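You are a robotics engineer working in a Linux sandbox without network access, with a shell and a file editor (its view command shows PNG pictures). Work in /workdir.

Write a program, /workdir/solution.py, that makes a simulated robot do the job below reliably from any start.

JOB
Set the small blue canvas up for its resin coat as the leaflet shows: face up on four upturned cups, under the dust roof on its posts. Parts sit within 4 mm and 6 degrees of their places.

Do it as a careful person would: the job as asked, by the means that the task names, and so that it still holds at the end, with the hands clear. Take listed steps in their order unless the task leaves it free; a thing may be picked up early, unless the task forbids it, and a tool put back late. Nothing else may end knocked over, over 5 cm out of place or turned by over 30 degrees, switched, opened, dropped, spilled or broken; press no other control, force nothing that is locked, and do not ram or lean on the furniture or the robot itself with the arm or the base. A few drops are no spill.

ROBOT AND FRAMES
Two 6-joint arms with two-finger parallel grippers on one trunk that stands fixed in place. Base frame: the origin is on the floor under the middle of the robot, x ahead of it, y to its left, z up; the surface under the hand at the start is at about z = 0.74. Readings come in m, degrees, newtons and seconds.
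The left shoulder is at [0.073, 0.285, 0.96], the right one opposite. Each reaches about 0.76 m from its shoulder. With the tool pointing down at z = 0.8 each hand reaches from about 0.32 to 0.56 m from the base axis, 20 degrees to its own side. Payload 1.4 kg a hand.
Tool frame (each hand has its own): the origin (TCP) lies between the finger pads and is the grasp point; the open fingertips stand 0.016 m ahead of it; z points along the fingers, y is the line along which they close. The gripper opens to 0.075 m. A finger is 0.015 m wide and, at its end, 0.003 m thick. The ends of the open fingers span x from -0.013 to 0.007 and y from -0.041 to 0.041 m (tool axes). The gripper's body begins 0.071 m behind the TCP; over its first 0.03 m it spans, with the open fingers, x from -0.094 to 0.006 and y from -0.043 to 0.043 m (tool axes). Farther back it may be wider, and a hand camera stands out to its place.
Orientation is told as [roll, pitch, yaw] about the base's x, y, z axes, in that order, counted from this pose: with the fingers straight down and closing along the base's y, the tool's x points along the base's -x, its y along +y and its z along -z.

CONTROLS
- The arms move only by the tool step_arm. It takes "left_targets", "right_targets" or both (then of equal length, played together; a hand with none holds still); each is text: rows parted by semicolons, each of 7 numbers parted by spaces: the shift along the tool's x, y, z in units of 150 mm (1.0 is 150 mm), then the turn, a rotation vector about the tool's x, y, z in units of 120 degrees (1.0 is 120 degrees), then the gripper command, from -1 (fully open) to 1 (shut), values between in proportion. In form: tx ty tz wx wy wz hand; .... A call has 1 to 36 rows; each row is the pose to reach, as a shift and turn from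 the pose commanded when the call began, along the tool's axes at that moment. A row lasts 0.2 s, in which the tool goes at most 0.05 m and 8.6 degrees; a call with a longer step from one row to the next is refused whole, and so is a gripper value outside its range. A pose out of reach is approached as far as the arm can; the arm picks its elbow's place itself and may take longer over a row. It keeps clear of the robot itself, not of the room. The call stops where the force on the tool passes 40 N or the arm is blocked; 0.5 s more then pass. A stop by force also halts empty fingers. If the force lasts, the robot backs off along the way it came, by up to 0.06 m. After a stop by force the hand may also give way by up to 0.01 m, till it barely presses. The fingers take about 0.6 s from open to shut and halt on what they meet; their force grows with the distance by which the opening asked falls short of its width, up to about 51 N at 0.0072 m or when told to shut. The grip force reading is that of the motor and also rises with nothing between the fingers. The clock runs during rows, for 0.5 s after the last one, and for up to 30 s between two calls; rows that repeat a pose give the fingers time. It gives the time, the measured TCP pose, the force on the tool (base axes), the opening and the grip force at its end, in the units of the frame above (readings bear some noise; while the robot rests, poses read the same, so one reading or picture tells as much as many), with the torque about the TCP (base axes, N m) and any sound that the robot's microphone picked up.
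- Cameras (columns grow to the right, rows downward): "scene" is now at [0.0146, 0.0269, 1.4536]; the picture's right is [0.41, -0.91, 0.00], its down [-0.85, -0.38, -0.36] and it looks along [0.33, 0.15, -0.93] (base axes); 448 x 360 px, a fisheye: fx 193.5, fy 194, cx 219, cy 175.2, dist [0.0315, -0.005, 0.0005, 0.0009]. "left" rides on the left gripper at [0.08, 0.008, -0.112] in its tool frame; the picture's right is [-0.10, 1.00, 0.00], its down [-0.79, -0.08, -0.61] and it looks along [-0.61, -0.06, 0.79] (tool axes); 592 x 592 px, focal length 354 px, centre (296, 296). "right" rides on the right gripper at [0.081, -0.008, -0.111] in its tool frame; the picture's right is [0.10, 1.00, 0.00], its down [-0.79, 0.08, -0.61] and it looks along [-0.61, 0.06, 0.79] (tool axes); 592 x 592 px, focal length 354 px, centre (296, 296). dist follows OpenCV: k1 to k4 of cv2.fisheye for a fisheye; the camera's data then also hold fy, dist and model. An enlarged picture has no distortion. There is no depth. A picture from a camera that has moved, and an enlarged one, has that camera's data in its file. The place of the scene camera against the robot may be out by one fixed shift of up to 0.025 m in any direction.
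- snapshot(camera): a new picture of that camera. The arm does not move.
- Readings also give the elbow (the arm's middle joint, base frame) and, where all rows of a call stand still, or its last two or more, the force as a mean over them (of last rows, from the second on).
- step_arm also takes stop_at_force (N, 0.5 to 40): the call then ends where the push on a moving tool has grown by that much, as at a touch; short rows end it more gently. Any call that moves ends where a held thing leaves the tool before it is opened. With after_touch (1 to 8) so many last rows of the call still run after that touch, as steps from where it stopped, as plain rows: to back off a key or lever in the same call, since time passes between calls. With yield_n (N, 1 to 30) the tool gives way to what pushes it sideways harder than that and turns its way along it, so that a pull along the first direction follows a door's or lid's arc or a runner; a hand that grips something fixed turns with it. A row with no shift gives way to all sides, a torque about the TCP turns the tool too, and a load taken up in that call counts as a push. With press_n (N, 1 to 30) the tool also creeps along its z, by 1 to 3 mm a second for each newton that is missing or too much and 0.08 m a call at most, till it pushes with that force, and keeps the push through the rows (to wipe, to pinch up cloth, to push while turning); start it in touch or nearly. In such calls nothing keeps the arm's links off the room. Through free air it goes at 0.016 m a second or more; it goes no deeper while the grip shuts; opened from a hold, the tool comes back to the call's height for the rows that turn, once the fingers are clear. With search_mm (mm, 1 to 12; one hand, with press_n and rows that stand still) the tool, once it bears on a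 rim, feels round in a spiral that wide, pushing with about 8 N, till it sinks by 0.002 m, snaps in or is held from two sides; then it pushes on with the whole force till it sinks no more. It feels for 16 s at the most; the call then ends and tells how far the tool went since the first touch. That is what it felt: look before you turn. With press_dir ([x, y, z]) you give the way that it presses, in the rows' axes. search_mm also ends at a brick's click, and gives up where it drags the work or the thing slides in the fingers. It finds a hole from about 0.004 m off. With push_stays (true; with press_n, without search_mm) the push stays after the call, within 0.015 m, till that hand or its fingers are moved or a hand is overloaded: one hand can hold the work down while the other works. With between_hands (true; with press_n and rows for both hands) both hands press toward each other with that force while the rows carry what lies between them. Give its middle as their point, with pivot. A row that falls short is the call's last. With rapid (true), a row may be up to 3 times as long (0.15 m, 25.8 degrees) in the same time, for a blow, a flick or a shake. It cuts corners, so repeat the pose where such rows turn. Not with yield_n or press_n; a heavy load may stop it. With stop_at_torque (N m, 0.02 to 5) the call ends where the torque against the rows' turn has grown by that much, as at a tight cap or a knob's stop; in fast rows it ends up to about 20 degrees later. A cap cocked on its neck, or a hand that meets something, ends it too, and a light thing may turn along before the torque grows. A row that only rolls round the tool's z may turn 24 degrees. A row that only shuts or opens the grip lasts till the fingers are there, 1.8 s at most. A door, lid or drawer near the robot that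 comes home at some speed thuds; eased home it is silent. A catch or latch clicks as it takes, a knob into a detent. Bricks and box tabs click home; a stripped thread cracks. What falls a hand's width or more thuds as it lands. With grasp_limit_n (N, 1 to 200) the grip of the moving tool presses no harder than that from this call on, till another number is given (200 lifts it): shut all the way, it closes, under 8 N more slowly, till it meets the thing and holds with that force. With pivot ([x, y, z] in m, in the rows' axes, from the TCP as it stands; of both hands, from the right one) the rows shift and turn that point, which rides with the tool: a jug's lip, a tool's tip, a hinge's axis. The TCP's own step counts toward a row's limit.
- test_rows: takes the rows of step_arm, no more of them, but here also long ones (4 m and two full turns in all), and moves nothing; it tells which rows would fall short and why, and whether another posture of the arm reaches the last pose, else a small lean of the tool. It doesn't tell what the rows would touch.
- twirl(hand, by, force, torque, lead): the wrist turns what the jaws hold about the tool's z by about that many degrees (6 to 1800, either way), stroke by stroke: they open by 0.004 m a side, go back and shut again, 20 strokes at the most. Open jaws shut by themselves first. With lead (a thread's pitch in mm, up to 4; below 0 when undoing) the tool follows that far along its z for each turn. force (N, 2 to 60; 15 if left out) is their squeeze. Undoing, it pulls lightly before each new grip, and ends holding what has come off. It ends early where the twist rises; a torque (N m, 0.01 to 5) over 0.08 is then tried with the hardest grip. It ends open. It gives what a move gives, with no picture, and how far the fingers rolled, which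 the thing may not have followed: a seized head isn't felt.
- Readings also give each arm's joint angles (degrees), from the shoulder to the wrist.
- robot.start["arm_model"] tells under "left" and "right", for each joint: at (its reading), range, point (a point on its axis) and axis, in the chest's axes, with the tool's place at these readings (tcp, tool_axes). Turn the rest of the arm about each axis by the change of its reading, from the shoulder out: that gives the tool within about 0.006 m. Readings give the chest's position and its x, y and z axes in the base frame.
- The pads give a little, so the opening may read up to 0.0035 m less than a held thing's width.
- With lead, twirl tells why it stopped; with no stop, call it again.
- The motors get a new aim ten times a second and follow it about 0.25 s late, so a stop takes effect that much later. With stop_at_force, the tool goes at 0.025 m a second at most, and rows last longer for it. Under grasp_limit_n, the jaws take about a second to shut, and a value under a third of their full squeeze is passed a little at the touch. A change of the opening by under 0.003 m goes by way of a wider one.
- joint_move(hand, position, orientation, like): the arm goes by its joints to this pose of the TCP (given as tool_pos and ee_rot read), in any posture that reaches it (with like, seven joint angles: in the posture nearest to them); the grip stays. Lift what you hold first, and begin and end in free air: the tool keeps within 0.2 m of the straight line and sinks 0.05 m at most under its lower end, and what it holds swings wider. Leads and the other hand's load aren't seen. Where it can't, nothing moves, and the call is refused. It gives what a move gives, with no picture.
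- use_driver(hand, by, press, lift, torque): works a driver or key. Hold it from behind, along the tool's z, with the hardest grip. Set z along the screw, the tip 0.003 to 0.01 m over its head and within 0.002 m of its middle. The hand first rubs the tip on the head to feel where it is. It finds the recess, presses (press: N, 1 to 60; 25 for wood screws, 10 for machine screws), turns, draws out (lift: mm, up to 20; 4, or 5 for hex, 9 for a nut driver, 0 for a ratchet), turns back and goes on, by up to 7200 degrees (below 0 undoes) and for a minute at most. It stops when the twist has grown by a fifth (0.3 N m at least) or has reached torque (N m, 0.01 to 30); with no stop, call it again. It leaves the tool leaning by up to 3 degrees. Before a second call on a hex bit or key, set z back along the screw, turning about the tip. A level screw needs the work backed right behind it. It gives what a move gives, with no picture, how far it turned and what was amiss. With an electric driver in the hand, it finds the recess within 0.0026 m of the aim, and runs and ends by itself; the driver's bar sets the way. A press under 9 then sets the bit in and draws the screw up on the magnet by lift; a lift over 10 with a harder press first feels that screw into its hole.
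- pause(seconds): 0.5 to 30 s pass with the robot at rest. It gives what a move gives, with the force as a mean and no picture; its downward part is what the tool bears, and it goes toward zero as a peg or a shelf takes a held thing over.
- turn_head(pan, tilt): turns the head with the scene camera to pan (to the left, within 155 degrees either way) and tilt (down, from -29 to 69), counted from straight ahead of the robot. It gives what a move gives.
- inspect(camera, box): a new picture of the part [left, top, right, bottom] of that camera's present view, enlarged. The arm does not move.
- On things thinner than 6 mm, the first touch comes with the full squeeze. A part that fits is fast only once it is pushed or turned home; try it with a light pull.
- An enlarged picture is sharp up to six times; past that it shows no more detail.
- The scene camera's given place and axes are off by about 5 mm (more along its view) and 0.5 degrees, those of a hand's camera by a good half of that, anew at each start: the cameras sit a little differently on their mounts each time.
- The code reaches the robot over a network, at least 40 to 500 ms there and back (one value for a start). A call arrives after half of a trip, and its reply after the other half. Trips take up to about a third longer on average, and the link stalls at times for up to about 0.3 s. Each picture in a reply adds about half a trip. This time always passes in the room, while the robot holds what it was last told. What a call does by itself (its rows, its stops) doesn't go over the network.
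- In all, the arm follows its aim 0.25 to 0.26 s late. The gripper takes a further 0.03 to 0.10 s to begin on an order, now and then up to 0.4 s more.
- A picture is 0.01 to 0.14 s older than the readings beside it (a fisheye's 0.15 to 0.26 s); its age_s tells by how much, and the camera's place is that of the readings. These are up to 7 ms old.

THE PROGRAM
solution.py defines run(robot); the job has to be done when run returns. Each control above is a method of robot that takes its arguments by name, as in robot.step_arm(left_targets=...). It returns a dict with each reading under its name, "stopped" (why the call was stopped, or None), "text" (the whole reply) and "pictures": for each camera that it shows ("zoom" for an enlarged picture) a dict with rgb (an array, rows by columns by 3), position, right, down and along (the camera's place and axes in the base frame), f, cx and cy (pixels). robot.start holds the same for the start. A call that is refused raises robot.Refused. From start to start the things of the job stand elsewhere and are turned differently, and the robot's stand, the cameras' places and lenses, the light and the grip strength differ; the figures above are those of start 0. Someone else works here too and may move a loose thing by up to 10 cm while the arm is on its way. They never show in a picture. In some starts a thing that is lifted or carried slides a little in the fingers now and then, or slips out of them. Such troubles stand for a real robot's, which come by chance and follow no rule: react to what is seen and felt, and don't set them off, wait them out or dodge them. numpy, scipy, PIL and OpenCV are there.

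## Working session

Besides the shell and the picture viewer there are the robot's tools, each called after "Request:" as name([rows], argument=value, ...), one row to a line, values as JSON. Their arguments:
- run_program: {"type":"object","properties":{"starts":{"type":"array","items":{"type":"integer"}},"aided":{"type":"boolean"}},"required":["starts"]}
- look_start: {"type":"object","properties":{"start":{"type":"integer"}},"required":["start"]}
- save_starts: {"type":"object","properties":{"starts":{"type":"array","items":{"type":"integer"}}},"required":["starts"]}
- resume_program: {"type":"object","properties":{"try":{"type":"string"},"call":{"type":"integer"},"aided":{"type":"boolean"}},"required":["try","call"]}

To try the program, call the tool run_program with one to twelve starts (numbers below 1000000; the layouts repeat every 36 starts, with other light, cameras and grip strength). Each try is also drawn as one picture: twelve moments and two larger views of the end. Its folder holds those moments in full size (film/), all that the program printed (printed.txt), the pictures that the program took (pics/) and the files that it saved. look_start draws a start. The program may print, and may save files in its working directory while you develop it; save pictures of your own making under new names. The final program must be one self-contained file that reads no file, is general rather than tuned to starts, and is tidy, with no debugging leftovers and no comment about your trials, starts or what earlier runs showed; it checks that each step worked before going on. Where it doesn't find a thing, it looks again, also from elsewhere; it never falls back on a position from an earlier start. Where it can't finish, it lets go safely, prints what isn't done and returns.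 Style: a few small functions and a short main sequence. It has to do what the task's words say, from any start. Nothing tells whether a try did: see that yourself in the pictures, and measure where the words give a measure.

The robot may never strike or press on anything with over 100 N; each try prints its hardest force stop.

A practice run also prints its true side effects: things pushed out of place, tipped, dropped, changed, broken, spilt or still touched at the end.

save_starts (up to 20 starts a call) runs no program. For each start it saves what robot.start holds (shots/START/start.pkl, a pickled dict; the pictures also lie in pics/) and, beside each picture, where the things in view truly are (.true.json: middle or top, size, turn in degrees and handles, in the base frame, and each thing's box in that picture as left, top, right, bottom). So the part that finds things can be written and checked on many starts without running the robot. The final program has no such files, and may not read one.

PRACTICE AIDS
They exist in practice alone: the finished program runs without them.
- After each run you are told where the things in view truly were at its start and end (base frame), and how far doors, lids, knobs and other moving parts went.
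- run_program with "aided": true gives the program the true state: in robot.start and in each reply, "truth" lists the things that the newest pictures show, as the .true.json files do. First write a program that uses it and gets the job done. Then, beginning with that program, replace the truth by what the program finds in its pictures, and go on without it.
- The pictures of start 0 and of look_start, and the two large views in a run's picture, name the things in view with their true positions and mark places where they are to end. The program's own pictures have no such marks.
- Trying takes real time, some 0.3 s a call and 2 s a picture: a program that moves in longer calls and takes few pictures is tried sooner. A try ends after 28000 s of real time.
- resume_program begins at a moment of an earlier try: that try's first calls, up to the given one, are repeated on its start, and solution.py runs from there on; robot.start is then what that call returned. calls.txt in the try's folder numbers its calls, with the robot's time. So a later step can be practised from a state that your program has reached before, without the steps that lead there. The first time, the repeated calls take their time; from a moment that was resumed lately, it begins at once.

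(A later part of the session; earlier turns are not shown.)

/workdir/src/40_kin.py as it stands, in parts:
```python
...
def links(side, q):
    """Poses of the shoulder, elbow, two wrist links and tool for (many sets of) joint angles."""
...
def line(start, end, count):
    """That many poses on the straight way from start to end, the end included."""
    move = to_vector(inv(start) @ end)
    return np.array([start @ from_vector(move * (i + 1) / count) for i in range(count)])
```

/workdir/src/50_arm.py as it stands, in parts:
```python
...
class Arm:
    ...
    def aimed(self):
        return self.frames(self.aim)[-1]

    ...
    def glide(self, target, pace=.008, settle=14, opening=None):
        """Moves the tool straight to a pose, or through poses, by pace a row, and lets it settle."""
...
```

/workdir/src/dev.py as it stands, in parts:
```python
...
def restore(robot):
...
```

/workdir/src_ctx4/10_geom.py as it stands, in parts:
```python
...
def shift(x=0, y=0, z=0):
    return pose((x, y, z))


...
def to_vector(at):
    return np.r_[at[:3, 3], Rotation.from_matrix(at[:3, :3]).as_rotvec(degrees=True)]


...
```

```bash
cd /workdir && cat src/60_bench.py src/70_handle.py
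```

```text
# ---------------------------------------------------------------- the table as the head camera sees it

NEARBY, ON_TABLE, ROUGHLY = np.outer([1, 3, 8], [.002, .002, 0, 0, 0, 1])
ASKEW = [.006, .006, .002, 4, 4, 4]
GRID = np.stack(np.meshgrid(np.arange(.17, .8, .008), np.arange(-.8, .56, .008), TABLE), -1)[:, :, 0]
STANDING = {"canvas": shift(z=BLOCK_TOP), "post": shift(z=FLOOR)}
FALLEN = {"cup": [shift(-.02, 0, .0255) @ turn("y", 98)], "post": [shift(-.06, 0, .008) @ turn("y", 90)]}
LOOKOUTS = [("right", -.15), ("right", -.5), ("left", .25)]


class Bench:
    """The robot, its latest readings and a map of the parts."""

    def __init__(self, robot):
        self.robot, self.now, self.parts = robot, robot.start, []
        self.arms = {side: Arm(self, side) for side in SIDES}
        self.fisheye = self.head = None

    def call(self, control, **arguments):
        try:
            reply = getattr(self.robot, control)(**arguments)
        except self.robot.Refused as refusal:
            raise Trouble(f"{control} was refused: {refusal}") from None
        if "left_tool_pos" in reply:
            self.now = reply
        return reply

    def all(self, name):
        return [part for part in self.parts if part.name == name]

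    def the(self, name):
        return self.all(name)[0]

    def holder(self, part):
        return next((arm for arm in self.arms.values() if arm.held is part), None)

    def face(self, pan, tilt):
        self.call("turn_head", pan=pan, tilt=tilt)
        self.call("pause", seconds=1)
        self.fisheye = self.call("snapshot", camera="scene")["pictures"]["scene"]
        self.head = camera_pose(self.fisheye)

    def picture(self, points):
        lens, local = self.fisheye, apply(inv(self.head), points)
        radius = norm(local[:, :2], axis=1, keepdims=True)
        angle = np.arctan2(radius, local[:, 2:])
        bent = angle * (1 + sum(k * angle ** (2 * i + 2) for i, k in enumerate(lens["dist"])))
        pixels = [lens["cx"], lens["cy"]] + local[:, :2] / radius * bent * [lens["f"], lens["fy"]]
        size = np.array(lens["rgb"].shape[1::-1])
        low, high = np.clip(pixels.min(0), 0, size), np.clip(pixels.max(0), 0, size)
        half = np.minimum(np.maximum((high - low) * .55 + 4, 33), size / 2)
        middle = np.clip((low + high) / 2, half, size - half)
        box = np.r_[middle - half, middle + half].astype(int).tolist()
        return self.call("inspect", camera="scene", box=box)["pictures"]["zoom"]

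    def view(self, picture):
        view = View(picture, self.head)
        for arm in self.arms.values():
            centres, radii = arm_balls(arm.frames(arm.joints()), arm.width())
            rim = ring(1, 0, ANY, gap=.3)[:, :3] @ self.head[:3, :3].T
            for centre, radius in zip(centres, radii):
                view.cover(centre + rim * (1.15 * radius + .003))
        return view

    def look(self, points):
        """An enlarged picture of these points from the head, with the arms masked."""
        return self.view(self.picture(points))

    def overview(self):
        """The whole table with the arms out of the way, joined from enlarged pictures."""
        for arm in self.arms.values():
            arm.park()
        whole = {"rgb": np.zeros((560, 1240, 3), np.uint8), "f": 540, "cx": 620, "cy": 280}
        for y in (-.62, .38, .05, -.28):
            tile = self.picture([(x, y + d, TABLE) for x in (.2, .8) for d in (-.2, .2)])
            scale = whole["f"] / tile["f"]
            place = [whole[c] - .5 - scale * (tile[c] - .5) for c in ("cx", "cy")]
            cv2.warpAffine(np.ascontiguousarray(tile["rgb"], np.uint8), np.c_[np.eye(2) * scale, place], (1240, 560),
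                           whole["rgb"], borderMode=cv2.BORDER_TRANSPARENT)
        return self.view(whole)

    def fit(self, view, part, guess, spread=ON_TABLE, shape=None):
        """Fits a part near a guess; the spread is about its middle, along the table's axes."""
        middle = pose(part.corners(pose()).mean(0), guess[:3, :3].T)
        return Fit(view, shape or part.unhidden(guess, self.parts), guess, about(middle, spread))

    def refit(self, part, guess=None, spread=ON_TABLE):
        """Fits a part near where it is expected, in an enlarged picture."""
        guess = part.at if guess is None else guess
        room = np.vstack([part.corners(shift(*corner * spread[0]) @ guess) for corner in CORNERS])
        return self.fit(self.look(room), part, guess, spread)

    def seek(self, view, part, stance=pose(), shape=None, turns=None):
        """The likeliest poses of a part anywhere on the table where no other of its kind is, the best first."""
        turns = turn("z", np.arange(0, part.period or 1, 6.) if turns is None else turns)
        guesses = candidates(view, shape or part.edges, part.warmth, GRID, turns @ stance, 10)
        fits = [self.fit(view, part, at, shape=shape) for at in guesses]
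        taken = [s for other in self.all(part.name) if other is not part for s in other.solids()]
        return sorted((fit for fit in fits if distance(part.corners(fit.at).mean(0), taken) > .008),
                      key=lambda fit: -fit.count * fit.share)

    def add(self, name, at):
        part = Part(name, at)
        fit = self.refit(part)
        part.at, part.lost = fit.at, fit.share < .45
        self.parts.append(part)
        return part

    def survey(self):
        """Maps all parts, after setting the head camera's pose right by the tray, which lies level."""
        self.parts = []
        view, tray = self.overview(), Part("tray")
        seen = self.refit(tray, self.seek(view, tray)[0].at, [.015, .015, .015, .5, .5, 2]).at
        level = shift(*seen[:2, 3], TABLE) @ turn("z", yaw(seen))
        self.head = view.at = level @ inv(seen) @ self.head
        self.add("tray", level)
        canvas = self.add("canvas", self.seek(view, Part("canvas"), STANDING["canvas"])[0].at)
        self.add("roof", self.seek(view, Part("roof"))[0].at)
        holder = Part("holder", self.seek(view, Part("holder"), shape=full_holder_edges)[0].at)
        self.parts += [holder, Part("block", canvas.at @ inv(STANDING["canvas"]))]
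        for slot in sorted(apply(holder.at, np.c_[SLOTS, [FLOOR] * 4]), key=norm):
            self.add("post", pose(slot))
        for fit in self.seek(view, Part("cup"))[:4]:
            self.add("cup", fit.at)
        leaflets = self.seek(view, Part("leaflet"), turns=np.arange(-114, -62, 4))
        self.parts.append(Part("leaflet", leaflets[0].at))

    def guesses(self, view, part):
        """Where in a view a part may stand or have fallen, each with its spread."""
        found = [(fit.at, ON_TABLE) for fit in self.seek(view, part, STANDING.get(part.name, pose()))[:2]]
        for stance in FALLEN.get(part.name, []):
            found += [(fit.at, ASKEW) for fit in self.seek(view, part, stance, turns=np.arange(0, 360, 8))[:2]]
        return found

    def settle_on(self, part, fits, enough):
        """Takes the best of some fits as a part's pose, if it is good enough; what sits in the tray goes along."""
        best = max(fits, key=lambda fit: fit.share - 5 / (fit.count + 1), default=None)
        part.touched = part.lost = best is None or best.share < enough
        if not part.lost:
            for rider in [other for other in self.parts if part.name == "tray" and self.seated(other, .03)]:
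                rider.at = best.at @ inv(part.at) @ rider.at
            part.at = best.at
        return not part.lost

    def update(self):
        """Looks at every part again: where it was, round about, or else all over the table."""
        view = self.overview()
        for part in self.parts:
            if (part.place is None and part.name != "tray") or self.holder(part):
                continue
            enough = .78 if part.name == "canvas" and apart(part.at, self.goal(part)) > .1 else .5
            fit = self.fit(view, part, part.at, NEARBY)
            if not (part.touched or part.lost) and (
                    fit.hidden or (fit.share > enough and apart(fit.at, part.at) < .002)):
                continue
            if not self.settle_on(part, [self.refit(part, spread=spread) for spread in (ON_TABLE, ROUGHLY)], enough):
                self.settle_on(part, [self.refit(part, *guess) for guess in self.guesses(view, part)], .75)

    def scout(self, part):
        """Looks for a part that the head does not see, with the hands' cameras from above."""
        for side, y in LOOKOUTS:
            arm = self.arms[side]
            if not arm.calibrated:
                arm.calibrate()
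            arm.travel(shift(.45, y, .97) @ turn("y", 8) @ DOWN, FULL_OPEN)
            view = arm.look()
            arm.park()
            if self.settle_on(part, [self.fit(view, part, *guess) for guess in self.guesses(view, part)], .8):
                return
        raise Trouble(f"the {part.name} is not to be found")

    def goal(self, part):
        return self.the("tray").at @ part.place

    def seated(self, part, tolerance):
        """Whether a part lies level at its place, to so many metres and as many degrees as millimetres."""
        if part.place is None or part.lost or self.holder(part):
            return False
        off = inv(self.goal(part)) @ part.at
        return lean(off) < 5 and max(norm(off[:3, 3]), abs(wrap(yaw(off), part.period or 1)) / 1000) < tolerance


# ---------------------------------------------------------------- picking up

# name: heights of the pinch, opening on the way, grip force, width when held, lift that frees it
GRIPS = {"cup": ([.033], .07, 10, .044, .025), "post": ([.075, .087, .099], .036, 60, .012, .045),
         "roof": ([.042], .06, 60, .028, .03), "canvas": ([], FULL_OPEN, 20, CANVAS_THICK, .045)}
OUTSIDE = shift(z=-.034)  # from a finger under the canvas to one clear of it
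SHORT = .009  # laid this far short of its place, the canvas's far edge comes down on the cups' flat tops
TOO_HARD = 60  # a strain at which a hand would meet a joint's limit or another part


def easiest(bench, way, part):
    """The arm that does something with the least strain, calibrated, and how it does it."""
    strain, arm, *how = min(((strain, arm, *how) for arm in bench.arms.values() for strain, *how in [way(arm, part)]),
                            key=lambda option: option[0])
    if not arm.calibrated:
        arm.calibrate()
        return easiest(bench, way, part)
    log('   easiest', arm.side, round(strain, 1))
    if strain > TOO_HARD:
        raise Trouble(f"no arm gets at the {part.name}")
    return arm, *how


def top_pinch(arm, part):
    """The easiest pinch from above: its strain, the tool's pose on the part, and the turn to give its place."""
    heights, opening, _, _, lift = GRIPS[part.name]
    tray, goal = arm.bench.the("tray"), arm.bench.goal(part)
    tilts, sides = np.arange(-10, 66, 5)[:, None], np.arange(-180, 180, 6)
    unlike, options = wrap(sides[:, None] - sides, part.period or 6) != 0, []
    for height in heights:
        grasps = shift(z=height) @ turn("z", sides) @ turn("y", -tilts) @ DOWN @ inv(PINCH)
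        here, there = (arm.strain(np.array([at, shift(z=lift) @ at])[:, None, None] @ grasps, opening, part).max(0)
                       for at in (part.at, goal))
        sight = np.linspace(apply(goal, [0, 0, .02]), (goal @ grasps @ arm.mount)[..., :3, 3], 24)[2:12]
        there += 5 * np.clip(1.5 - distance(sight, arm.obstacles(part, tray)).min(0) / .006, 0, 1)
        strain = here[:, :, None] + there[:, None] + 1e3 * unlike + (tilts[..., None] / 30) ** 2 + 20 * height
        t, i, j = np.unravel_index(strain.argmin(), strain.shape)
        options.append((strain.min(), grasps[t, i], turn("z", sides[j] - sides[i])))
    return min(options, key=lambda option: option[0])


def take(arm, part, hold):
    """Shuts the fingers on a part and lifts it free."""
    _, _, force, width, lift = GRIPS[part.name]
    part.touched = arm.bench.the("tray").touched = True
    arm.grip(0, force, 8)
    if abs(arm.width() - width) > .006:
        raise Trouble(f"the fingers missed the {part.name}")
    arm.held, arm.source, arm.taken, arm.hold = part, arm.tool(), hold, hold
    arm.step((0, 0, lift), settle=2)


def pick_from_above(bench, part):
    arm, grasp, turned = easiest(bench, top_pinch, part)
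    part.place = part.place @ turned
    arm.travel(part.at @ grasp @ shift(z=-.07), GRIPS[part.name][1])
    arm.register(part, .007)
    arm.glide(part.at @ grasp @ shift(z=-.03), settle=8)
    arm.register(part, .002)
    arm.glide(part.at @ grasp)
    take(arm, part, inv(arm.tool()) @ part.at)


def tipping(at, pitch):
    """Openings, and the canvas's poses as if held, as a pitched hand shuts on its edge and so tips it up."""
    def hinge(x, degrees):
        return shift(x) @ turn("y", degrees) @ shift(-x)
    pivot = .05 if at[2, 3] < TABLE + .04 else CANVAS_HALF  # the block's far edge, or its own on the cups
    rows = np.arange(20)
    tipped = np.interp(rows, [0, 12, 19], [-3.7, min(pitch, 8), pitch])
    askew = np.radians(pitch - tipped)
    snug = (CANVAS_THICK + .02 * np.sin(askew)) / np.cos(askew) - .005
    openings = snug + (FULL_OPEN - snug) * np.maximum(1 - rows / 12, 0)
    raised = np.array([shift(z=max(opening - CANVAS_THICK, 0) / 2) for opening in openings])
    return openings, at @ hinge(pivot, tipped) @ hinge(-CANVAS_HALF, pitch - tipped) @ raised


def edge_ways(arm, at, grasps, short=0):
    """For each pinch on the canvas lying there, or that far short of it: its strain, the best side and pitch."""
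    ways = [(at @ turn("z", side) @ shift(-short), pitch) for side in range(0, 360, 90) for pitch in range(6, 30, 2)]
    strain, canvas = [], arm.bench.the("canvas")
    for way in ways:
        under, shut = tipping(*way)[1][[0, -1], None] @ grasps
        tools = np.array([under @ OUTSIDE, under, shut])
        strain.append(arm.strain(tools, FULL_OPEN, canvas, .5).max(0) + (way[1] / 13) ** 3)
    return np.min(strain, 0), [ways[i] for i in np.argmin(strain, 0)]


def edge_pinch(arm, canvas):
    """The easiest pinch on the canvas's edge: its strain, the tool's pose on the canvas, the side and pitch."""
    slants, rolls = np.array(list(itertools.product(range(-40, 41, 5), (90, -90)))).T
    grasps = (shift(.012 - CANVAS_HALF, 0, CANVAS_THICK / 2) @ turn("z", slants) @ turn("y", 90)
              @ turn("z", rolls) @ inv(PINCH))
    here, ways = edge_ways(arm, canvas.at, grasps)
    strain = here + edge_ways(arm, arm.bench.goal(canvas), grasps, SHORT)[0] + (slants / 25) ** 2
    return strain.min(), grasps[strain.argmin()], ways[strain.argmin()]


def pick_by_edge(bench, canvas):
    """Slips a finger under the canvas and pinches its edge, with the hand as flat as the arm allows."""
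    arm, grasp, way = easiest(bench, edge_pinch, canvas)
    openings, poses = tipping(*way)
    tools = poses @ grasp
    log('   way', round(yaw(way[0])), way[1], 'slant', round(np.degrees(np.arctan2(grasp[1, 2], grasp[0, 2]))))
    arm.travel(shift(z=.025) @ tools[0] @ OUTSIDE, FULL_OPEN)
    fit = bench.refit(canvas)
    if not fit.hidden and (fit.share < .5 or apart(fit.at, canvas.at) > .003):
        raise Trouble("the canvas is not where it was")
    arm.glide(tools[0] @ OUTSIDE, settle=12)
    lead = arm.lead()
    arm.glide(lead @ tools[0], .005, 10)
    canvas.touched = True
    arm.glide(lead @ tools, settle=4, opening=openings)
    take(arm, canvas, inv(grasp))


# ---------------------------------------------------------------- putting in place

SLIDE = [.002, .001, .003, 1, 2.5, 1]  # how a held part may lie off, in the tool's axes
PROBES = [0, .0015, -.0015, .003, -.003]  # on further tries, shifts along the line of sight, the least sure way


def feel(arm):
    """Looks how the held part lies in the fingers and over the tray, from the hand and from the head."""
    part, bench, tray = arm.held, arm.bench, arm.bench.the("tray")
    view, doubt = arm.register(tray, needed=False)
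    guess = arm.tool() @ arm.taken
    if part.name != "canvas":
        near = Fit(view, part.unhidden(guess, bench.parts), guess, about(inv(arm.taken) @ PINCH, SLIDE))
        if near.share < .4:
            raise Trouble(f"the {part.name} is not to be seen in the fingers")
        part.at = guess = near.at
    view = bench.look(np.vstack([part.corners(guess), apply(bench.goal(part), np.c_[CORNERS * .03, [0] * 4])]))
    seen = bench.fit(view, tray, tray.at, NEARBY)
    if seen.share > .45:
        view.at = tray.at @ inv(seen.at) @ view.at
    elif not seen.hidden:
        raise Trouble("the tray is not where it was")
    if part.period:
        fit = bench.fit(view, part, guess, [.005, .005, 0, .7, .7, 4])
    else:
        fit = Fit(view, part.unhidden(guess, bench.parts), guess,
                  np.c_[near.spread, about(inv(guess) @ tray.at, 1) @ doubt])
    part.at = fit.at if fit.share > .45 else guess
    arm.hold = inv(arm.tool()) @ part.at


def align(arm, target, tolerance):
    """Brings the held part to the target by sight; returns what is left of its offset."""
    arm.travel(shift(z=.025) @ target @ inv(arm.hold))
    arm.step((0, 0, 0), settle=10)
    feel(arm)
    arm.glide(target @ inv(arm.held.at) @ arm.aimed(), .005, 16)
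    for attempt in range(6):
        feel(arm)
        miss = (arm.held.at - target)[:3, 3]
        log('   miss', miss * 1000)
        if attempt == 5 or (norm(miss[:2]) < tolerance and abs(miss[2]) < .004):
            return miss
        arm.step(-.8 * miss)


def withdraw(arm, way):
    """Shifts the tool that way, as far as the arm reaches."""
    poses = line(arm.aimed(), shift(*way) @ arm.aimed(), 10)
    poses = poses[np.minimum.accumulate(arm.slack(arm.solve(poses))) > -3]
    if len(poses):
        arm.glide(poses, settle=2)


def release(arm, opening):
    arm.held = None
    arm.grip(opening)
    withdraw(arm, -.05 * arm.tool()[:3, 2])


def set_down(arm, part):
    above = np.array([0, 0, .012 + SKIRT * (part.name == "roof")])
    miss = align(arm, shift(*above) @ arm.bench.goal(part), .002)
    arm.step(-above - .7 * miss, .002, 8)
    log('sunk to', brief(part.at))
    release(arm, GRIPS[part.name][1])


def plant(arm, post):
    """Lowers a post into its socket; where it meets the rim, lifts it and aims anew."""
    mouth = shift(z=SOCKET_TOP - FLOOR) @ arm.bench.goal(post)

    def lowered(depth, pace):
        arm.step((0, 0, mouth[2, 3] - depth - post.at[2, 3]), pace, 8)
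        arm.register(arm.bench.the("tray"), .002, needed=False)
        post.at = arm.tool() @ arm.hold
        log('   foot', (post.at - mouth)[:3, 3] * 1000)
        return mouth[2, 3] - post.at[2, 3] > .45 * depth and apart(post.at, mouth) < .008

    miss = align(arm, shift(z=.007) @ mouth, .0012)
    probe = PROBES[(post.tries - 1) % len(PROBES)] * np.cross(arm.tool()[:3, 1], (0, 0, 1))
    arm.step(probe - .6 * miss * [1, 1, 0], settle=0)
    if not (lowered(.008, .001) and lowered(SOCKET_TOP - FLOOR, .002)):
        raise Trouble("a post does not enter its socket")
    release(arm, GRIPS["post"][1])


def lay(arm, canvas):
    """Rests the canvas's far edge on the cups, a little short of its place, and lets the near edge down."""
    way = edge_ways(arm, arm.bench.goal(canvas), inv(arm.hold)[None], SHORT)[1][0]
    log('   lay', round(yaw(way[0])), way[1])
    openings, poses = tipping(*way)
    align(arm, shift(z=.012) @ poses[-1], .002)
    tools, lead = poses[::-1] @ inv(arm.hold), arm.lead()
    arm.glide(lead @ tools[0], .002, 6)
    arm.held = None
    arm.glide(line(lead, pose(), len(tools)) @ tools, settle=10, opening=openings[::-1])
    arm.glide(arm.aimed() @ OUTSIDE, .004, 4)


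def edge_push(arm, canvas):
    """The easiest push of both fingertips on the edge that is farthest out: its strain, last pose and direction."""
    goal = arm.bench.goal(canvas)
    side = min(goal @ turn("z", np.arange(0, 360, 90)), key=lambda at: (inv(at) @ canvas.at)[0, 3])
    way = max(-apply(inv(side), canvas.corners())[:, 0].min() - CANVAS_HALF, 0) + .008
    finger = np.vstack([np.linspace(FINGER[i], FINGER[i + 1], 20) for i in (0, 3, 4)]) * [1, 0, 1]
    tilts, rolls = np.array([(tilt, 0) for tilt in range(30, 75, 5)] + [(tilt, 180) for tilt in range(-30, 60, 5)]).T
    ends = side @ turn("y", -tilts) @ DOWN @ turn("z", rolls)
    x, _, z = np.moveaxis(apply(inv(side) @ ends, finger), -1, 0)
    z -= z.min(1, keepdims=True)
    front = np.where(z < .012, x, -1)
    tips = apply(inv(side) @ ends, finger)[..., 2].min(1)
    ends[:, :3, 3] = apply(side, np.c_[-CANVAS_HALF - front.max(1), 0 * tips, .006 - tips])
    overhang = np.maximum(np.where(rolls, 5, 45) - tilts, 0)
    strain = (arm.strain(np.array([ends, shift(*-way * side[:3, 0]) @ ends]), FULL_OPEN, canvas, .7).max(0)
              + (overhang / 20) ** 2)
    return strain.min(), ends[strain.argmin()], side[:3, 0], way


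def nudge(bench, canvas):
    """Slides the canvas on the cups, watched from the head, until it is square and in place that way."""
    arm, end, along, way = easiest(bench, edge_push, canvas)
    start = shift(*-way * along) @ end
    log('   push', along, round(way * 1000), 'tool z', end[:3, 2], 'x', end[:3, 0])
    arm.travel(shift(z=.035) @ start, FULL_OPEN)
    arm.register(bench.the("tray"), needed=False)
    canvas.touched = bench.the("tray").touched = True
    arm.glide(start, .005, 8)
    way -= .005
    for _ in range(6):
        arm.step(way * along, .0015, 10)
        fit = bench.refit(canvas, shift(*along * ((bench.goal(canvas) - canvas.at)[:3, 3] @ along)) @ canvas.at)
        way = (bench.goal(canvas) - fit.at)[:3, 3] @ along - .0005
        log('   left', round(way * 1000 + .5, 1))
        if fit.share < .5 or way < .0007:
            break
    canvas.at = fit.at
    arm.step(-.008 * along, settle=0)
    withdraw(arm, (0, 0, .03))
```

```bash
cd /workdir && cat src/80_job.py src/dev.py ed.py mkresume.py lg.sh ev.sh st.py build.sh lay.py; ls; ls tries 2>/dev/null | tail -20
```

```text
# ---------------------------------------------------------------- the job

# The leaflet's steps: the kind of part, its places in the tray, their height, how to pick and to put it.
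STEPS = [("cup", PADS, FLOOR, pick_from_above, set_down),
         ("canvas", [(0, 0)], FLOOR + CUP_HEIGHT, pick_by_edge, lay),
         ("post", SOCKETS, FLOOR, pick_from_above, plant),
         ("roof", [(0, 0)], FLOOR + POST_LENGTH - SKIRT, pick_from_above, set_down)]
TOLERANCE = {"cup": .0035, "canvas": .0025, "post": .004, "roof": .003}
TRIES = 8


def plan(bench):
    """Gives each part its place, the farthest first, and lists the moves in their order."""
    def remoteness(at):
        return apart(at, links("right", np.zeros(6))[0])
    moves = []
    for name, spots, height, pick, put in STEPS:
        parts = sorted(bench.all(name), key=lambda part: remoteness(part.at), reverse=name == "cup")
        places = sorted((shift(*spot, height) for spot in spots), key=lambda at: -remoteness(bench.the("tray").at @ at))
        for part, place in zip(parts, places):
            part.place = place
            moves.append((part, pick, put))
    return moves


def back_off(arm):
    """Gets a hand clear after a trouble, with what it still holds."""
    if abs(arm.aim - arm.rest).max() > 3:
        arm.bench.call("pause", seconds=1.5)
        if arm.held and arm.width() > .005:
            withdraw(arm, (0, 0, .035))
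        else:
            release(arm, max(arm.opening, min(arm.width() + .03, FULL_OPEN)))


def move(bench, part, pick, put):
    """One try at bringing a part to its place."""
    part.tries += 1
    for needed in (bench.the("tray"), part):
        if needed.lost:
            bench.scout(needed)
    part.touched = bench.the("tray").touched = True
    if part.name == "canvas" and bench.seated(part, .045) and any(
            edge_push(arm, part)[0] < TOO_HARD / 2 for arm in bench.arms.values()):
        nudge(bench, part)
    elif not bench.seated(part, TOLERANCE[part.name]):
        if not bench.holder(part):
            pick(bench, part)
        put(bench.holder(part), part)
        part.at = bench.goal(part)


def undone(bench, moves):
    """The moves still to make, in their order, but first that of a part already in hand."""
    left = [entry for entry in moves if not bench.seated(entry[0], TOLERANCE[entry[0].name])]
    return sorted(left, key=lambda entry: not bench.holder(entry[0]))


def work(bench, moves):
    """Makes the moves, and looks after each one whether it and all before it still hold."""
    while (left := undone(bench, moves)) and left[0][0].tries < TRIES:
        if not attempt(move, bench, *left[0]):
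            for arm in bench.arms.values():
                attempt(back_off, arm)
        attempt(bench.update)


def attempt(action, *arguments):
    try:
        action(*arguments)
    except Trouble as trouble:
        print("Trouble:", trouble)
        return False
    return True


def put_back(arm):
    """Lowers what a hand still holds to where it was taken from, and lets go."""
    arm.travel(shift(z=.05) @ arm.source)
    arm.glide(arm.source, .003)
    release(arm, GRIPS[arm.held.name][1])


def look_around(bench):
    """Maps the table; where a part is not seen, again with the head turned otherwise."""
    for pan, tilt in [(-10, 58), (-25, 52), (-8, 55)]:
        bench.face(pan, tilt)
        if attempt(bench.survey) and not any(part.lost for part in bench.parts):
            break


def run(robot):
    bench = Bench(robot)
    look_around(bench)
    moves = plan(bench)
    work(bench, moves)
    for arm in bench.arms.values():
        if arm.held:
            attempt(put_back, arm)
        attempt(arm.park)
    left = [part.name for part, _, _ in undone(bench, moves)]
    print("Not in place: " + ", ".join(left) if left else "The canvas lies on its cups under the roof.")


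# ======== development logging (not part of the final program)
import pickle, sys, os, time, traceback
np.set_printoptions(precision=1, suppress=True, linewidth=200)
MM = np.array([1000, 1000, 1000, 1, 1, 1])
_log = open('log.txt', 'w'); _S = dict(n=0, call=0, truth=[], bench=None)
def log(*a):
    b = _S['bench']
    print(f"[{_S['call']} {b.now['time_s'] if b else 0:.0f}s]", *a, file=_log, flush=True)
def brief(at): return f"{(at[:3,3]*1000).round(1)} yaw {yaw(at):.1f} lean {lean(at):.1f}"
def _err(part, at, t):
    b = _S['bench']; tr = [x for x in _S['truth'] if x['name'] == 'drip tray']
    if tr: _S['tray'] = tr[0]
    if not b.all('tray') or 'tray' not in _S or not t['size']: return ''
    return 1000 * (apply(at, [0, 0, t['size'][2] / 2]) - apply(b.the('tray').at, [0, 0, .013]) - t['centre'] + _S['tray']['centre'])
_fit0 = Fit.__init__
def _fit(self, view, shape, guess, spread):
    _fit0(self, view, shape, guess, spread); views = [view]
    fr = sys._getframe(1); names = []; part = None
    while fr and len(names) < 4:
        names += [fr.f_code.co_name] * (fr.f_code.co_name not in ('fit', '<genexpr>')); part = part or fr.f_locals.get('part'); fr = fr.f_back
    if 'seek' in names: return
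    if names[0] == 'update' and (self.hidden or (self.share > .5 and apart(self.at, guess) < .002)): return
    _S['n'] += 1; nm = getattr(part, 'name', '')
    t = [x for x in _S['truth'] if nm and x['name'].split()[-1] == nm]
    t = min(t, key=lambda x: norm(np.array(x['centre'][:2]) - self.at[:2, 3])) if t else None
    log(f"  fit{_S['n']} {names[1]}/{names[0]} {nm} sh {self.share:.2f} n {self.count} {brief(self.at)} d {((self.at-guess)[:3,3]*1000).round(1)}",
        f"T {[round(c*1000) for c in t['centre']]} {t['yaw']} {t['tilt']} E {_err(part, self.at, t)}" if t else '')
    ims = []
    for v in views:
        e = shape((inv(self.at) @ v.at)[:3, 3])
        if not len(e): continue
        px = v.pixels(apply(self.at, e[:, :3])); ok = sample(v.free, px[None])[0] > 0
        img = np.ascontiguousarray(v.rgb, np.uint8).copy()
        cv2.drawContours(img, cv2.findContours(v.free, cv2.RETR_LIST, cv2.CHAIN_APPROX_SIMPLE)[0], -1, (255, 255, 0), 1)
        for p in px[ok]: cv2.circle(img, (int(p[0] * 16), int(p[1] * 16)), 12, (255, 0, 0), -1, cv2.LINE_AA, 4)
        ims.append(np.pad(img, ((0, max(0, 592 - img.shape[0])), (0, 0), (0, 0)))[:592])
    if ims: cv2.imwrite(f"fit{_S['n']:03d}.jpg", np.hstack(ims)[..., ::-1], [cv2.IMWRITE_JPEG_QUALITY, 90])
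    b = _S['bench']
    with open('fits.pkl', 'ab') as f:
        pickle.dump(dict(n=_S['n'], name=nm, by=names, guess=guess, spread=spread, at=self.at, share=self.share, truth=_S['truth'],
                     parts=[(p.name, p.at, p is part) for p in b.parts] if b else [],
                     views=[(cv2.imencode('.png', np.dstack([np.uint8(v.rgb), v.free]))[1], v.at, v.f, v.centre) for v in views]), f)
Fit.__init__ = _fit
_call0 = Bench.call
def _call(self, control, **k):
    _S['bench'] = self; _S['call'] += 1
    r = _call0(self, control, **k)
    if r.get('truth') and r.get('pictures'): _S['truth'] = r['truth']
    if hasattr(self, 'arms') and self.parts:
        with open('states.pkl', 'ab') as f:
            pickle.dump((_S['call'], dict(head=self.head, fisheye={**self.fisheye, 'rgb': None},
                parts=[{k: v for k, v in vars(p).items() if k not in ('edges', 'body', 'period', 'warmth')} for p in self.parts],
                arms={s: {**{k: v for k, v in vars(a).items() if k != 'bench'}, 'held': self.parts.index(a.held) if a.held else None} for s, a in self.arms.items()})), f)
    if r.get('stopped'): log('STOPPED', control, r['stopped'])
    snd = [l for l in r['text'].splitlines() if 'sound' in l.lower() or 'heard' in l.lower()]
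    if snd: log('SOUND', snd)
    return r
Bench.call = _call
def _trouble(self, *a):
    Exception.__init__(self, *a); log('TROUBLE', *a)
Trouble.__init__ = _trouble
_learn0 = Arm.learn
def _learn(self, s):
    _learn0(self, s); log('  learn', self.side, 'err', self.error * ([1] * 6 + [1000] * 3))
Arm.learn = _learn
_play0 = Arm.play
def _play(self, path, *a, **k):
    try: _play0(self, path, *a, **k)
    finally:
        n = self.bench.now; t = self.tool(); c = self.frames(self.aim)[-1]
        log(f" {sys._getframe(2).f_code.co_name}/{sys._getframe(1).f_code.co_name} {self.side[0]} n{len(path)}", t[:3, 3] * 1000, 'lag', (t - c)[:3, 3] * 1000, 'q', self.joints().round(0).astype(int),
            f"w {self.width()*1000:.1f} g {n[self.side+'_finger_force']} F", n[self.side + '_force'])
Arm.play = _play
_move0 = move
def move(bench, part, *a):
    log('==', part.name, brief(part.at), '->', brief(bench.goal(part)))
    return _move0(bench, part, *a)
_survey0 = Bench.survey
def _survey(self):
    pickle.dump(_S['truth'], open('truth0.pkl', 'wb')); _survey0(self)
Bench.survey = _survey
def restore(robot):
    import base64
    st = pickle.loads(base64.b64decode(STATE)); b = Bench.__new__(Bench); b.robot = robot; b.now = robot.pause(seconds=.5); _S['call'] = CALL0 + 1
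    b.head, b.fisheye, b.parts, b.arms = st['head'], {**st['fisheye'], 'rgb': np.zeros((360, 448, 3))}, [], {}
    for d in st['parts']:
        b.parts.append(Part(d['name'])); vars(b.parts[-1]).update(d)
    for s, d in st['arms'].items():
        a = b.arms[s] = Arm.__new__(Arm); vars(a).update(d); a.bench = b; a.held = None if d['held'] is None else b.parts[d['held']]
    _S['bench'] = b
    return b, [(p, pick, put) for name, _, _, pick, put in STEPS for p in sorted(b.all(name), key=lambda p: -apart(b.goal(p), links('right', np.zeros(6))[0]))]
def sub(f,a,b):
    f='/workdir/src/'+f; s=open(f).read(); assert s.count(a)>=1,(f,a); open(f,'w').write(s.replace(a,b))
def between(f,a,b,new):
    f='/workdir/src/'+f; s=open(f).read(); i=s.index(a); j=s.index(b,i) if b else len(s); open(f,'w').write(s[:i]+new+s[j:])
V,S,K,A,B,H,J='20_vision.py 30_shapes.py 40_kin.py 50_arm.py 60_bench.py 70_handle.py 80_job.py'.split()
"""mkresume.py RUN CALL [snippet]: solution.py that resumes after CALL with the state just before call CALL+1."""
import sys,pickle,base64,subprocess
run,call=sys.argv[1],int(sys.argv[2])
with open(f'runs/{run}/states.pkl','rb') as f:
    while True:
        try: n,st=pickle.load(f)
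        except EOFError: break
        if n==call+1: break
body=open(sys.argv[3]).read() if len(sys.argv)>3 else 'def run(robot):\n    work(*restore(robot))\n'
open('/tmp/res.py','w').write(f"STATE={base64.b64encode(pickle.dumps(st))!r}\nCALL0={call}\n"+body)
subprocess.run(['./build.sh','src/dev.py','/tmp/res.py'])
#!/bin/bash
# lg.sh run from-pattern [exclude]
sed -n "/$2/,\$p" /workdir/runs/$1/log.txt | grep -v "${3:-pick/\|take/\|park/\|plant/enter\|release/}" | sed 's/  */ /g' | cut -c1-170
#!/bin/bash
# ev.sh run [from] : events only
sed -n "/${2:-.}/,\$p" /workdir/runs/$1/log.txt | grep -v learn | grep "==\|TROUBLE\|STOPPED\|SOUND\| miss \| foot \| rim \| left \| push \| way \| lay \|easiest" | sed 's/  */ /g; s/\[ /[/g; s/ yaw [-0-9.]* lean [0-9.]*//g' | awk '{ if ($3=="==") printf "\n%s", $0; else { c=$1; $1="";$2=""; if ($0 ~ /TROUBLE|STOPPED|SOUND/) printf " @%s", c; printf "%s;", substr($0,2,110)} }'; echo
from lay import *
def state(run,call):
    with open(f'/workdir/runs/{run}/states.pkl','rb') as f:
        while True:
            n,st=pickle.load(f)
            if n==call+1: break
    b=Bench.__new__(Bench); b.head=st['head']; b.parts=[]; b.arms={}
    for d in st['parts']: b.parts.append(Part(d['name'])); vars(b.parts[-1]).update(d)
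    for s,d in st['arms'].items():
        a=b.arms[s]=FakeArm(b,s); vars(a).update(d); a.held=None if d['held'] is None else b.parts[d['held']]
    return b
def closest(arm,q,opening,n=4):
    c,r=arm_balls(arm.frames(q),opening); out=[]
    for p in arm.bench.parts+[None]:
        d=distance(c,p.solids() if p else ROOM)-r; i=d.argmin(); out.append((round(d[i]*1000),p.name if p else 'room',(apply(inv(arm.frames(q)[-1]),c[i])*1000).round().tolist()))
    return sorted(out)[:n]
log=lambda *a:None
#!/bin/bash
# build.sh [extra files appended]
cd /workdir; cat src/[1-9]*.py "$@" > solution.py; python3 -m py_compile solution.py
from lib import *
def truth(n):
    out=[]
    for f in glob.glob(f'/workdir/shots/{n}/pics/*.true.json'):
        d=json.load(open(f)); d=d if isinstance(d,list) else d.get('things',d.get('truth'))
        out+=d
    for run in sorted(glob.glob('/workdir/runs/*_start*')):
        if int(run.split('start')[1])%36==n and glob.glob(run+'/truth0.pkl'): out+=pickle.load(open(run+'/truth0.pkl','rb')); break
    u=[]
    for t in out:
        if not any(x['name']==t['name'] and norm(np.subtract(x['centre'],t['centre']))<.01 for x in u): u.append(t)
    return u
def layout(n):
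    P=[]
    for t in truth(n):
        nm=t['name'].split()[-1]
        if t['name'] in('drip tray','riser cup','small blue canvas','dust roof','roof post','coating leaflet'):
            z=TABLE+{'canvas':BLOCK_TOP,'post':FLOOR}.get(nm,0)
            P.append(Part(nm,shift(*t['centre'][:2],z)@turn('z',t['yaw'] if nm not in('cup','post') else 0)))
    g=lambda nm:[p for p in P if p.name==nm]
    if g('canvas'): P.append(Part('block',g('canvas')[0].at@shift(z=-BLOCK_TOP)))
    if len(g('post'))==4: P.append(Part('holder',shift(*np.mean([p.at[:2,3] for p in g('post')],0),TABLE)@turn('z',90)))
    return P
class FakeArm(Arm):
    def __init__(s,b,side):
        s.bench,s.side=b,side; s.error=np.zeros(9); s.local=pose(); s.held=None; s.rest=s.aim=np.array([75.*SIDES[side],-2,100,74,0,0])
    def joints(s): return s.aim
    def width(s): return .04
def fake(n):
    b=Bench.__new__(Bench); b.parts=layout(n); b.arms={s:FakeArm(b,s) for s in SIDES}; return b
if __name__=='__main__':
    for n in range(24):
        b=fake(n); f=lambda p:f"({p.at[0,3]*100:.0f},{p.at[1,3]*100:.0f}"+(f"|{yaw(p.at):.0f})" if p.period else ")")
        print(n,*[nm[:4]+''.join(f(p) for p in b.all(nm)) for nm in('tray','canvas','holder','roof','leaflet','cup')])
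__pycache__
a1.py
a10.py
a2.py
a3.py
a4.py
a5.py
a6.py
a7.py
a8.py
a9.py
b1.py
b2.py
b3.py
b4.py
b5.py
b6.py
b7.py
b8.py
b9.py
build.sh
c1.py
c2.py
c3.py
c4.py
c5.py
cal.pkl
dump.py
dump.txt
ed.py
ev.sh
h1.py
lay.py
lg.sh
lib.py
mkresume.py
mont.py
pics
runs
shots
solution.py
src
src_ctx2
src_ctx3
src_ctx4
st.py
start0
t1.py
```

```bash
cd /workdir && cp -r src src_ctx5 && ls runs/031_start42 | grep -v "^fit[0-9]" ; head -c 900 runs/031_start42/calls.txt; echo; sed -n 160,166p runs/031_start42/calls.txt | cut -c1-250; grep -c "reach" runs/031_*/calls.txt; cat runs/032_start36/printed.txt | cut -c1-600 | head -30
```

```text
calls.txt
film
film.png
fits.pkl
log.txt
pics
printed.txt
solution.py
states.pkl
truth0.pkl
1 1.4 s turn_head
2 2.9 s pause
3 3.0 s snapshot
4 3.8 s joint_move
5 7.9 s step_arm
6 8.7 s joint_move
7 12.2 s step_arm
8 12.2 s inspect
9 12.3 s inspect
10 12.4 s inspect
11 12.5 s inspect
12 18.7 s inspect
13 18.9 s inspect
14 22.7 s inspect
15 27.8 s inspect
16 33.2 s inspect
17 33.4 s inspect
18 33.5 s inspect
19 33.7 s inspect
20 34.9 s inspect
21 35.0 s inspect
22 35.2 s inspect
23 35.4 s inspect
24 44.2 s step_arm
25 44.2 s snapshot
26 48.9 s step_arm
27 49.0 s snapshot
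28 55.4 s step_arm
29 55.5 s snapshot
30 58.9 s step_arm
31 59.0 s snapshot
32 66.2 s step_arm
33 66.3 s inspect
34 73.0 s step_arm
35 73.1 s snapshot
36 76.6 s step_arm
37 76.6 s snapshot
38 80.9 s step_arm
39 84.9 s step_arm
40 87.7 s step_arm
41 92.3 s step_arm
42 95.1 s step_arm
43 95.2 s snapshot
44 95.6 s inspect
45 100.7 s step_arm
46 100.8 s snapshot
47 101.2 s inspect
48 105.1 s step_arm
49 106.7 s step_
160 326.5 s inspect
161 330.3 s step_arm
162 336.9 s step_arm
163 338.6 s step_arm
164 346.6 s step_arm
165 346.6 s inspect
166 346.7 s inspect
runs/031_start36/calls.txt:0
runs/031_start37/calls.txt:0
runs/031_start40/calls.txt:0
runs/031_start42/calls.txt:0
runs/031_start48/calls.txt:0
runs/031_start57/calls.txt:0
['stopped', 'text', 'time_s', 'left hand out of reach, approached as far as the arm can', "left joints allow a turn about the tool's z of", 'chest position', 'chest axes', 'head pan, tilt', 'pictures'] None
['time_s: 370.9', "left hand out of reach, approached as far as the arm can: row 31 (row 31: the arm would meet the robot's body; short by 0.009 m and 1.0 degrees)", "left joints allow a turn about the tool's z of: [140.0, 0.0]"]
['time_s: 371.7', "left hand out of reach, approached as far as the arm can: row 1 (row 1: the arm would meet the robot's body; short by 0.015 m and 1.0 degrees)", "left joints allow a turn about the tool's z of: [140.0, 0.0]"]
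['time_s: 372.5'] [ 0.1  1.7  0.  -0.1  0.  -0.2]
['time_s: 378.6', "left joints allow a turn about the tool's z of: [140.0, -10.0]"] [ 0.1  0.3 -0.   0.  -0.3 -0.3]
```

```bash
cd /workdir && awk -F'[][ ]' '$2>=150 && $2<=168' runs/031_start42/log.txt | sed 's/  */ /g' | cut -c1-190 | head -40
```

```text
[150 308s] step/glide r n18 [ 489.2 -266.9 859.2] lag [ -2.7 0.3 -12.2] q [ 25 29 144 -60 -33 80] w 14.9 g 18.4 F [2.5, 1.9, -4.5]
[150 308s] lay 0 8
[151 312s] align/travel r n10 [426.8 -40.7 851.9] lag [ 0.2 -2.3 -3.4] q [ 60 50 116 -55 -68 70] w 14.9 g 18.7 F [-1.0, -2.3, 0.8]
[152 315s] step/glide r n11 [426.4 -38.9 850.8] lag [-0.2 -0.5 -4.5] q [ 61 50 115 -56 -69 70] w 14.9 g 19.0 F [-0.7, 0.2, -1.7]
[153 315s] fit85 feel/register tray sh 0.68 n 67 [501.7 -38.1 741.2] yaw 89.1 lean 0.6 d [-2.6 -1.2 1.2] T [508, -16, 753] 90.0 0 E [-2.6 -1.4 1.2]
[154 315s] fit86 align/feel tray sh 0.90 n 164 [504.1 -37. 740. ] yaw 90.0 lean 0.0 d [-0.2 -0.2 0. ] T [508, -16, 753] 90.0 0 E [-0.2 -0.2 0. ]
[154 315s] fit87 align/feel canvas sh 0.64 n 134 [501. -36.2 829.9] yaw 0.4 lean 9.4 d [ 2.7 -1.4 0. ] T [508, -15, 838] -90.0 8 E [-1.8 -0.2 0.7]
[155 321s] align/glide r n21 [422.6 -39.9 826.5] lag [-1.3 -2.2 -7.6] q [ 61 55 115 -61 -71 70] w 14.9 g 19.0 F [-0.4, 0.3, -1.5]
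[156 321s] fit88 feel/register tray sh 0.71 n 73 [504.6 -36.9 740.5] yaw 90.0 lean 0.1 d [ 0.3 -0. 0.5] T [508, -16, 753] 90.0 0 E [ 0.3 -0.1 0.5]
[157 321s] fit89 align/feel tray sh 0.96 n 185 [504.5 -36.8 740. ] yaw 90.0 lean 0.0 d [0.2 0. 0. ] T [508, -16, 753] 90.0 0 E [0.2 0. 0. ]
[157 321s] fit90 align/feel canvas sh 0.64 n 134 [495.2 -39.2 807.5] yaw -0.2 lean 8.4 d [ 3.2 -1.6 0. ] T [501, -18, 815] -91.0 7 E [-0.8 -0.3 1.4]
[157 321s] miss [-0.8 -2.3 -3.9]
[158 326s] step/glide r n18 [424.1 -37.3 830.9] lag [-0.3 -1.6 -6. ] q [ 61 55 114 -60 -70 70] w 14.9 g 19.1 F [0.6, 0.6, -2.9]
[159 326s] fit91 feel/register tray sh 0.67 n 66 [504.9 -37.2 739.3] yaw 90.1 lean 0.1 d [ 0.6 -0.3 -0.7] T [508, -16, 753] 90.0 0 E [ 0.6 -0.3 -0.7]
[160 326s] fit92 align/feel tray sh 0.95 n 180 [504.2 -37. 740. ] yaw 90.0 lean 0.0 d [-0.1 -0.2 0. ] T [508, -16, 753] 90.0 0 E [-0.1 -0.2 0. ]
[160 326s] fit93 align/feel canvas sh 0.60 n 124 [496.3 -35.6 812.9] yaw -0.6 lean 8.4 d [ 3.2 -1.1 0. ] T [503, -15, 820] -91.0 7 E [-1.7 0.4 1.8]
[160 326s] miss [0.2 1.2 1.5]
[161 330s] lay/glide r n14 [423.8 -38.4 819.4] lag [-0. -1. -4.2] q [ 61 57 114 -65 -70 71] w 14.9 g 18.5 F [-0.2, -0.1, -0.2]
[162 337s] lay/glide r n30 [425.5 -40.5 813.2] lag [-0.6 -1.2 -2.1] q [ 61 58 114 -64 -69 70] w 75.0 g 0.1 F [-0.1, -1.2, -0.6]
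[163 339s] lay/glide r n13 [408.6 -37.5 813.4] lag [15.8 -3.2 -6.4] q [ 63 57 116 -62 -71 68] w 75.0 g 0.0 F [0.0, -0.4, 2.0]
[164 347s] park/travel r n33 [ 152.5 -558.8 1004.6] lag [19. -6.4 1.4] q [-71 0 98 74 -1 -3] w 75.0 g 0.1 F [1.7, -2.1, 1.0]
```

```bash
cd /workdir && cat > /tmp/s1.py <<'EOF'
def rows_to(arm, tools):
    back = inv(links(arm.side, arm.aim)[-1])
    rows = [np.r_[to_vector(back @ at) / ([.15] * 3 + [120] * 3), -1] for at in tools]
    return "; ".join(" ".join(f"{v:.6f}" for v in r) for r in rows)
def run(robot):
    b, moves = restore(robot)
    arm = b.arms['right']
    t0 = links('right', arm.aim)[-1]
    tools = line(t0, t0 @ shift(z=-.036), 36)
    r = robot.test_rows(right_targets=rows_to(arm, tools))
    print(list(r.keys())); print(r['text'][:1500])
    out = []
    rng = np.random.default_rng(1)
    arm.glide(arm.aimed() @ shift(z=-.012), .004, 4)
    print(b.now['text'][-600:])
    arm.glide(arm.aimed() @ shift(z=-.022), .004, 4)
    print(b.now['text'][-900:])
EOF
python3 mkresume.py 031_start42 162 /tmp/s1.py
```

```text
(no output)
```

Request:
resume_program(try="031_start42", call=162, aided=true)

```text
start 42: the program ran to its end; ended at 342 s after 4 calls; force stops 0; side effects: none; picture: runs/033_start42/film.png
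truly, at the start (base frame, m): drip tray middle [0.507, -0.016, 0.753], turned 90.0 degrees; riser cup middle [0.343, -0.385, 0.762], turned 150.0 degrees; riser cup middle [0.356, -0.273, 0.762], turned -87.0 degrees; riser cup middle [0.688, -0.302, 0.762], turned 52.0 degrees; riser cup middle [0.335, -0.151, 0.762], turned -80.0 degrees; small blue canvas middle [0.556, -0.245, 0.784], turned -90.0 degrees; roof post middle [0.47, -0.367, 0.804], turned -95.0 degrees; roof post middle [0.514, -0.372, 0.804], turned -95.0 degrees; roof post middle [0.558, -0.376, 0.804], turned -95.0 degrees; roof post middle [0.601, -0.38, 0.804], turned -95.0 degrees; dust roof middle [0.478, 0.296, 0.766], turned -82.0 degrees; yellow t-shirt middle [0.493, -0.631, 0.766], its own corners (two of the hem, then the upper outer ends) [[0.511, -0.639, 0.741], [0.477, -0.581, 0.741], [0.455, -0.544, 0.745], [0.559, -0.704, 0.741]], the middle of its top edge [0.492, -0.516, 0.741], 24% lying open; post holder middle [0.536, -0.374, 0.753], turned -95.0 degrees; coating leaflet middle [0.737, 0.085, 0.873], turned -91.0 degrees; canvas block middle [0.556, -0.245, 0.757], turned -90.0 degrees
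truly, at the end (base frame, m): drip tray middle [0.508, -0.016, 0.753], turned 90.0 degrees; riser cup middle [0.459, 0.035, 0.766], turned -150.0 degrees; riser cup middle [0.457, -0.067, 0.766], turned -64.0 degrees; riser cup middle [0.558, 0.035, 0.766], turned 88.0 degrees; riser cup middle [0.556, -0.066, 0.766], turned -86.0 degrees; small blue canvas middle [0.501, -0.017, 0.798], turned -90.0 degrees; roof post middle [0.47, -0.367, 0.804], turned -95.0 degrees; roof post middle [0.514, -0.372, 0.804], turned -95.0 degrees; roof post middle [0.601, -0.38, 0.804], turned -95.0 degrees; dust roof middle [0.478, 0.296, 0.766], turned -82.0 degrees; canvas block middle [0.557, -0.245, 0.757], turned -90.0 degrees; coating leaflet middle [0.737, 0.085, 0.873], turned -91.0 degrees; post holder middle [0.536, -0.374, 0.753], turned -95.0 degrees; brown carton back bottom flap middle [0.372, 0.815, 0.751], turned to 0.0 degrees (shut 90.0, open 0.0)
truly, parts that move: brown carton back bottom flap turns from 90 (shut) to 0 (open) degrees: 0 at the start, 0 to 0 on the way, 0 at the end
['stopped', 'text', 'right hand would fall short', 'truth', 'pictures']
right hand would fall short: row 23, 24, 25, 26, 27, 28, 29, 30, 31, 32, 33, 34, 35, 36 (row 23: the arm would meet the robot's body; short by 0.004 m and 0.0 degrees; no clear posture reaches the last pose from here; it does with the tool turned by [-1.0, 1.0, -15.0] degrees about the base axes)
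0.0
left_joint angles: [-75.1, -2.0, 0.0, 100.0, 74.2, 89.7, 0.0]
left_elbow: [0.0607, 0.3111, 1.223]
right_tool_pos: [0.4018, -0.0118, 0.8227]
right_ee_rot: [-83.6, -2.7, 80.6]
right_force: [-0.8, -1.0, 1.9]
right_wrist_torque: [0.02, 0.1, -0.03]
right_grip_width: 0.075
right_finger_force: 0.1
right_joint angles: [62.6, 57.2, 0.0, 115.3, -63.0, 160.6, -68.8]
right_elbow: [0.1719, -0.0834, 1.1015]
right joints allow a turn about the tool's z of: [130.0, -30.0]
chest position: [-0.0001, 0.0002, 0.9601]
chest axes: [[1.0, 0.0, 0.0], [0.0, 1.0, 0.0], [0.0, 0.0, 1.0]]
head pan, tilt: [-10.0, 57.9]
0.542, 1.005]
left_ee_rot: [-0.3, -7.8, 75.2]
left_force: [0.5, -0.4, 0.1]
left_wrist_torque: [-0.03, -0.04, 0.03]
left_grip_width: 0.0751
left_finger_force: 0.0
left_joint angles: [-75.1, -2.0, 0.0, 100.0, 74.2, 89.7, 0.0]
left_elbow: [0.0607, 0.3111, 1.223]
right_tool_pos: [0.3955, -0.0144, 0.8233]
right_ee_rot: [-83.8, -3.1, 80.0]
right_force: [-0.3, -1.3, 2.5]
right_wrist_torque: [0.03, 0.04, 0.08]
right_grip_width: 0.075
right_finger_force: 0.1
right_joint angles: [63.2, 56.6, 0.0, 116.3, -62.6, 161.8, -67.5]
right_elbow: [0.1704, -0.0869, 1.1037]
right hand out of reach, approached as far as the arm can: row 3 (row 3: the arm would meet the robot's body; short by 0.015 m and 3.0 degrees)
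right joints allow a turn about the tool's z of: [130.0, 0.0]
chest position: [-0.0001, 0.0002, 0.9601]
chest axes: [[1.0, 0.0, 0.0], [0.0, 1.0, 0.0], [0.0, 0.0, 1.0]]
head pan, tilt: [-10.0, 57.9]
```

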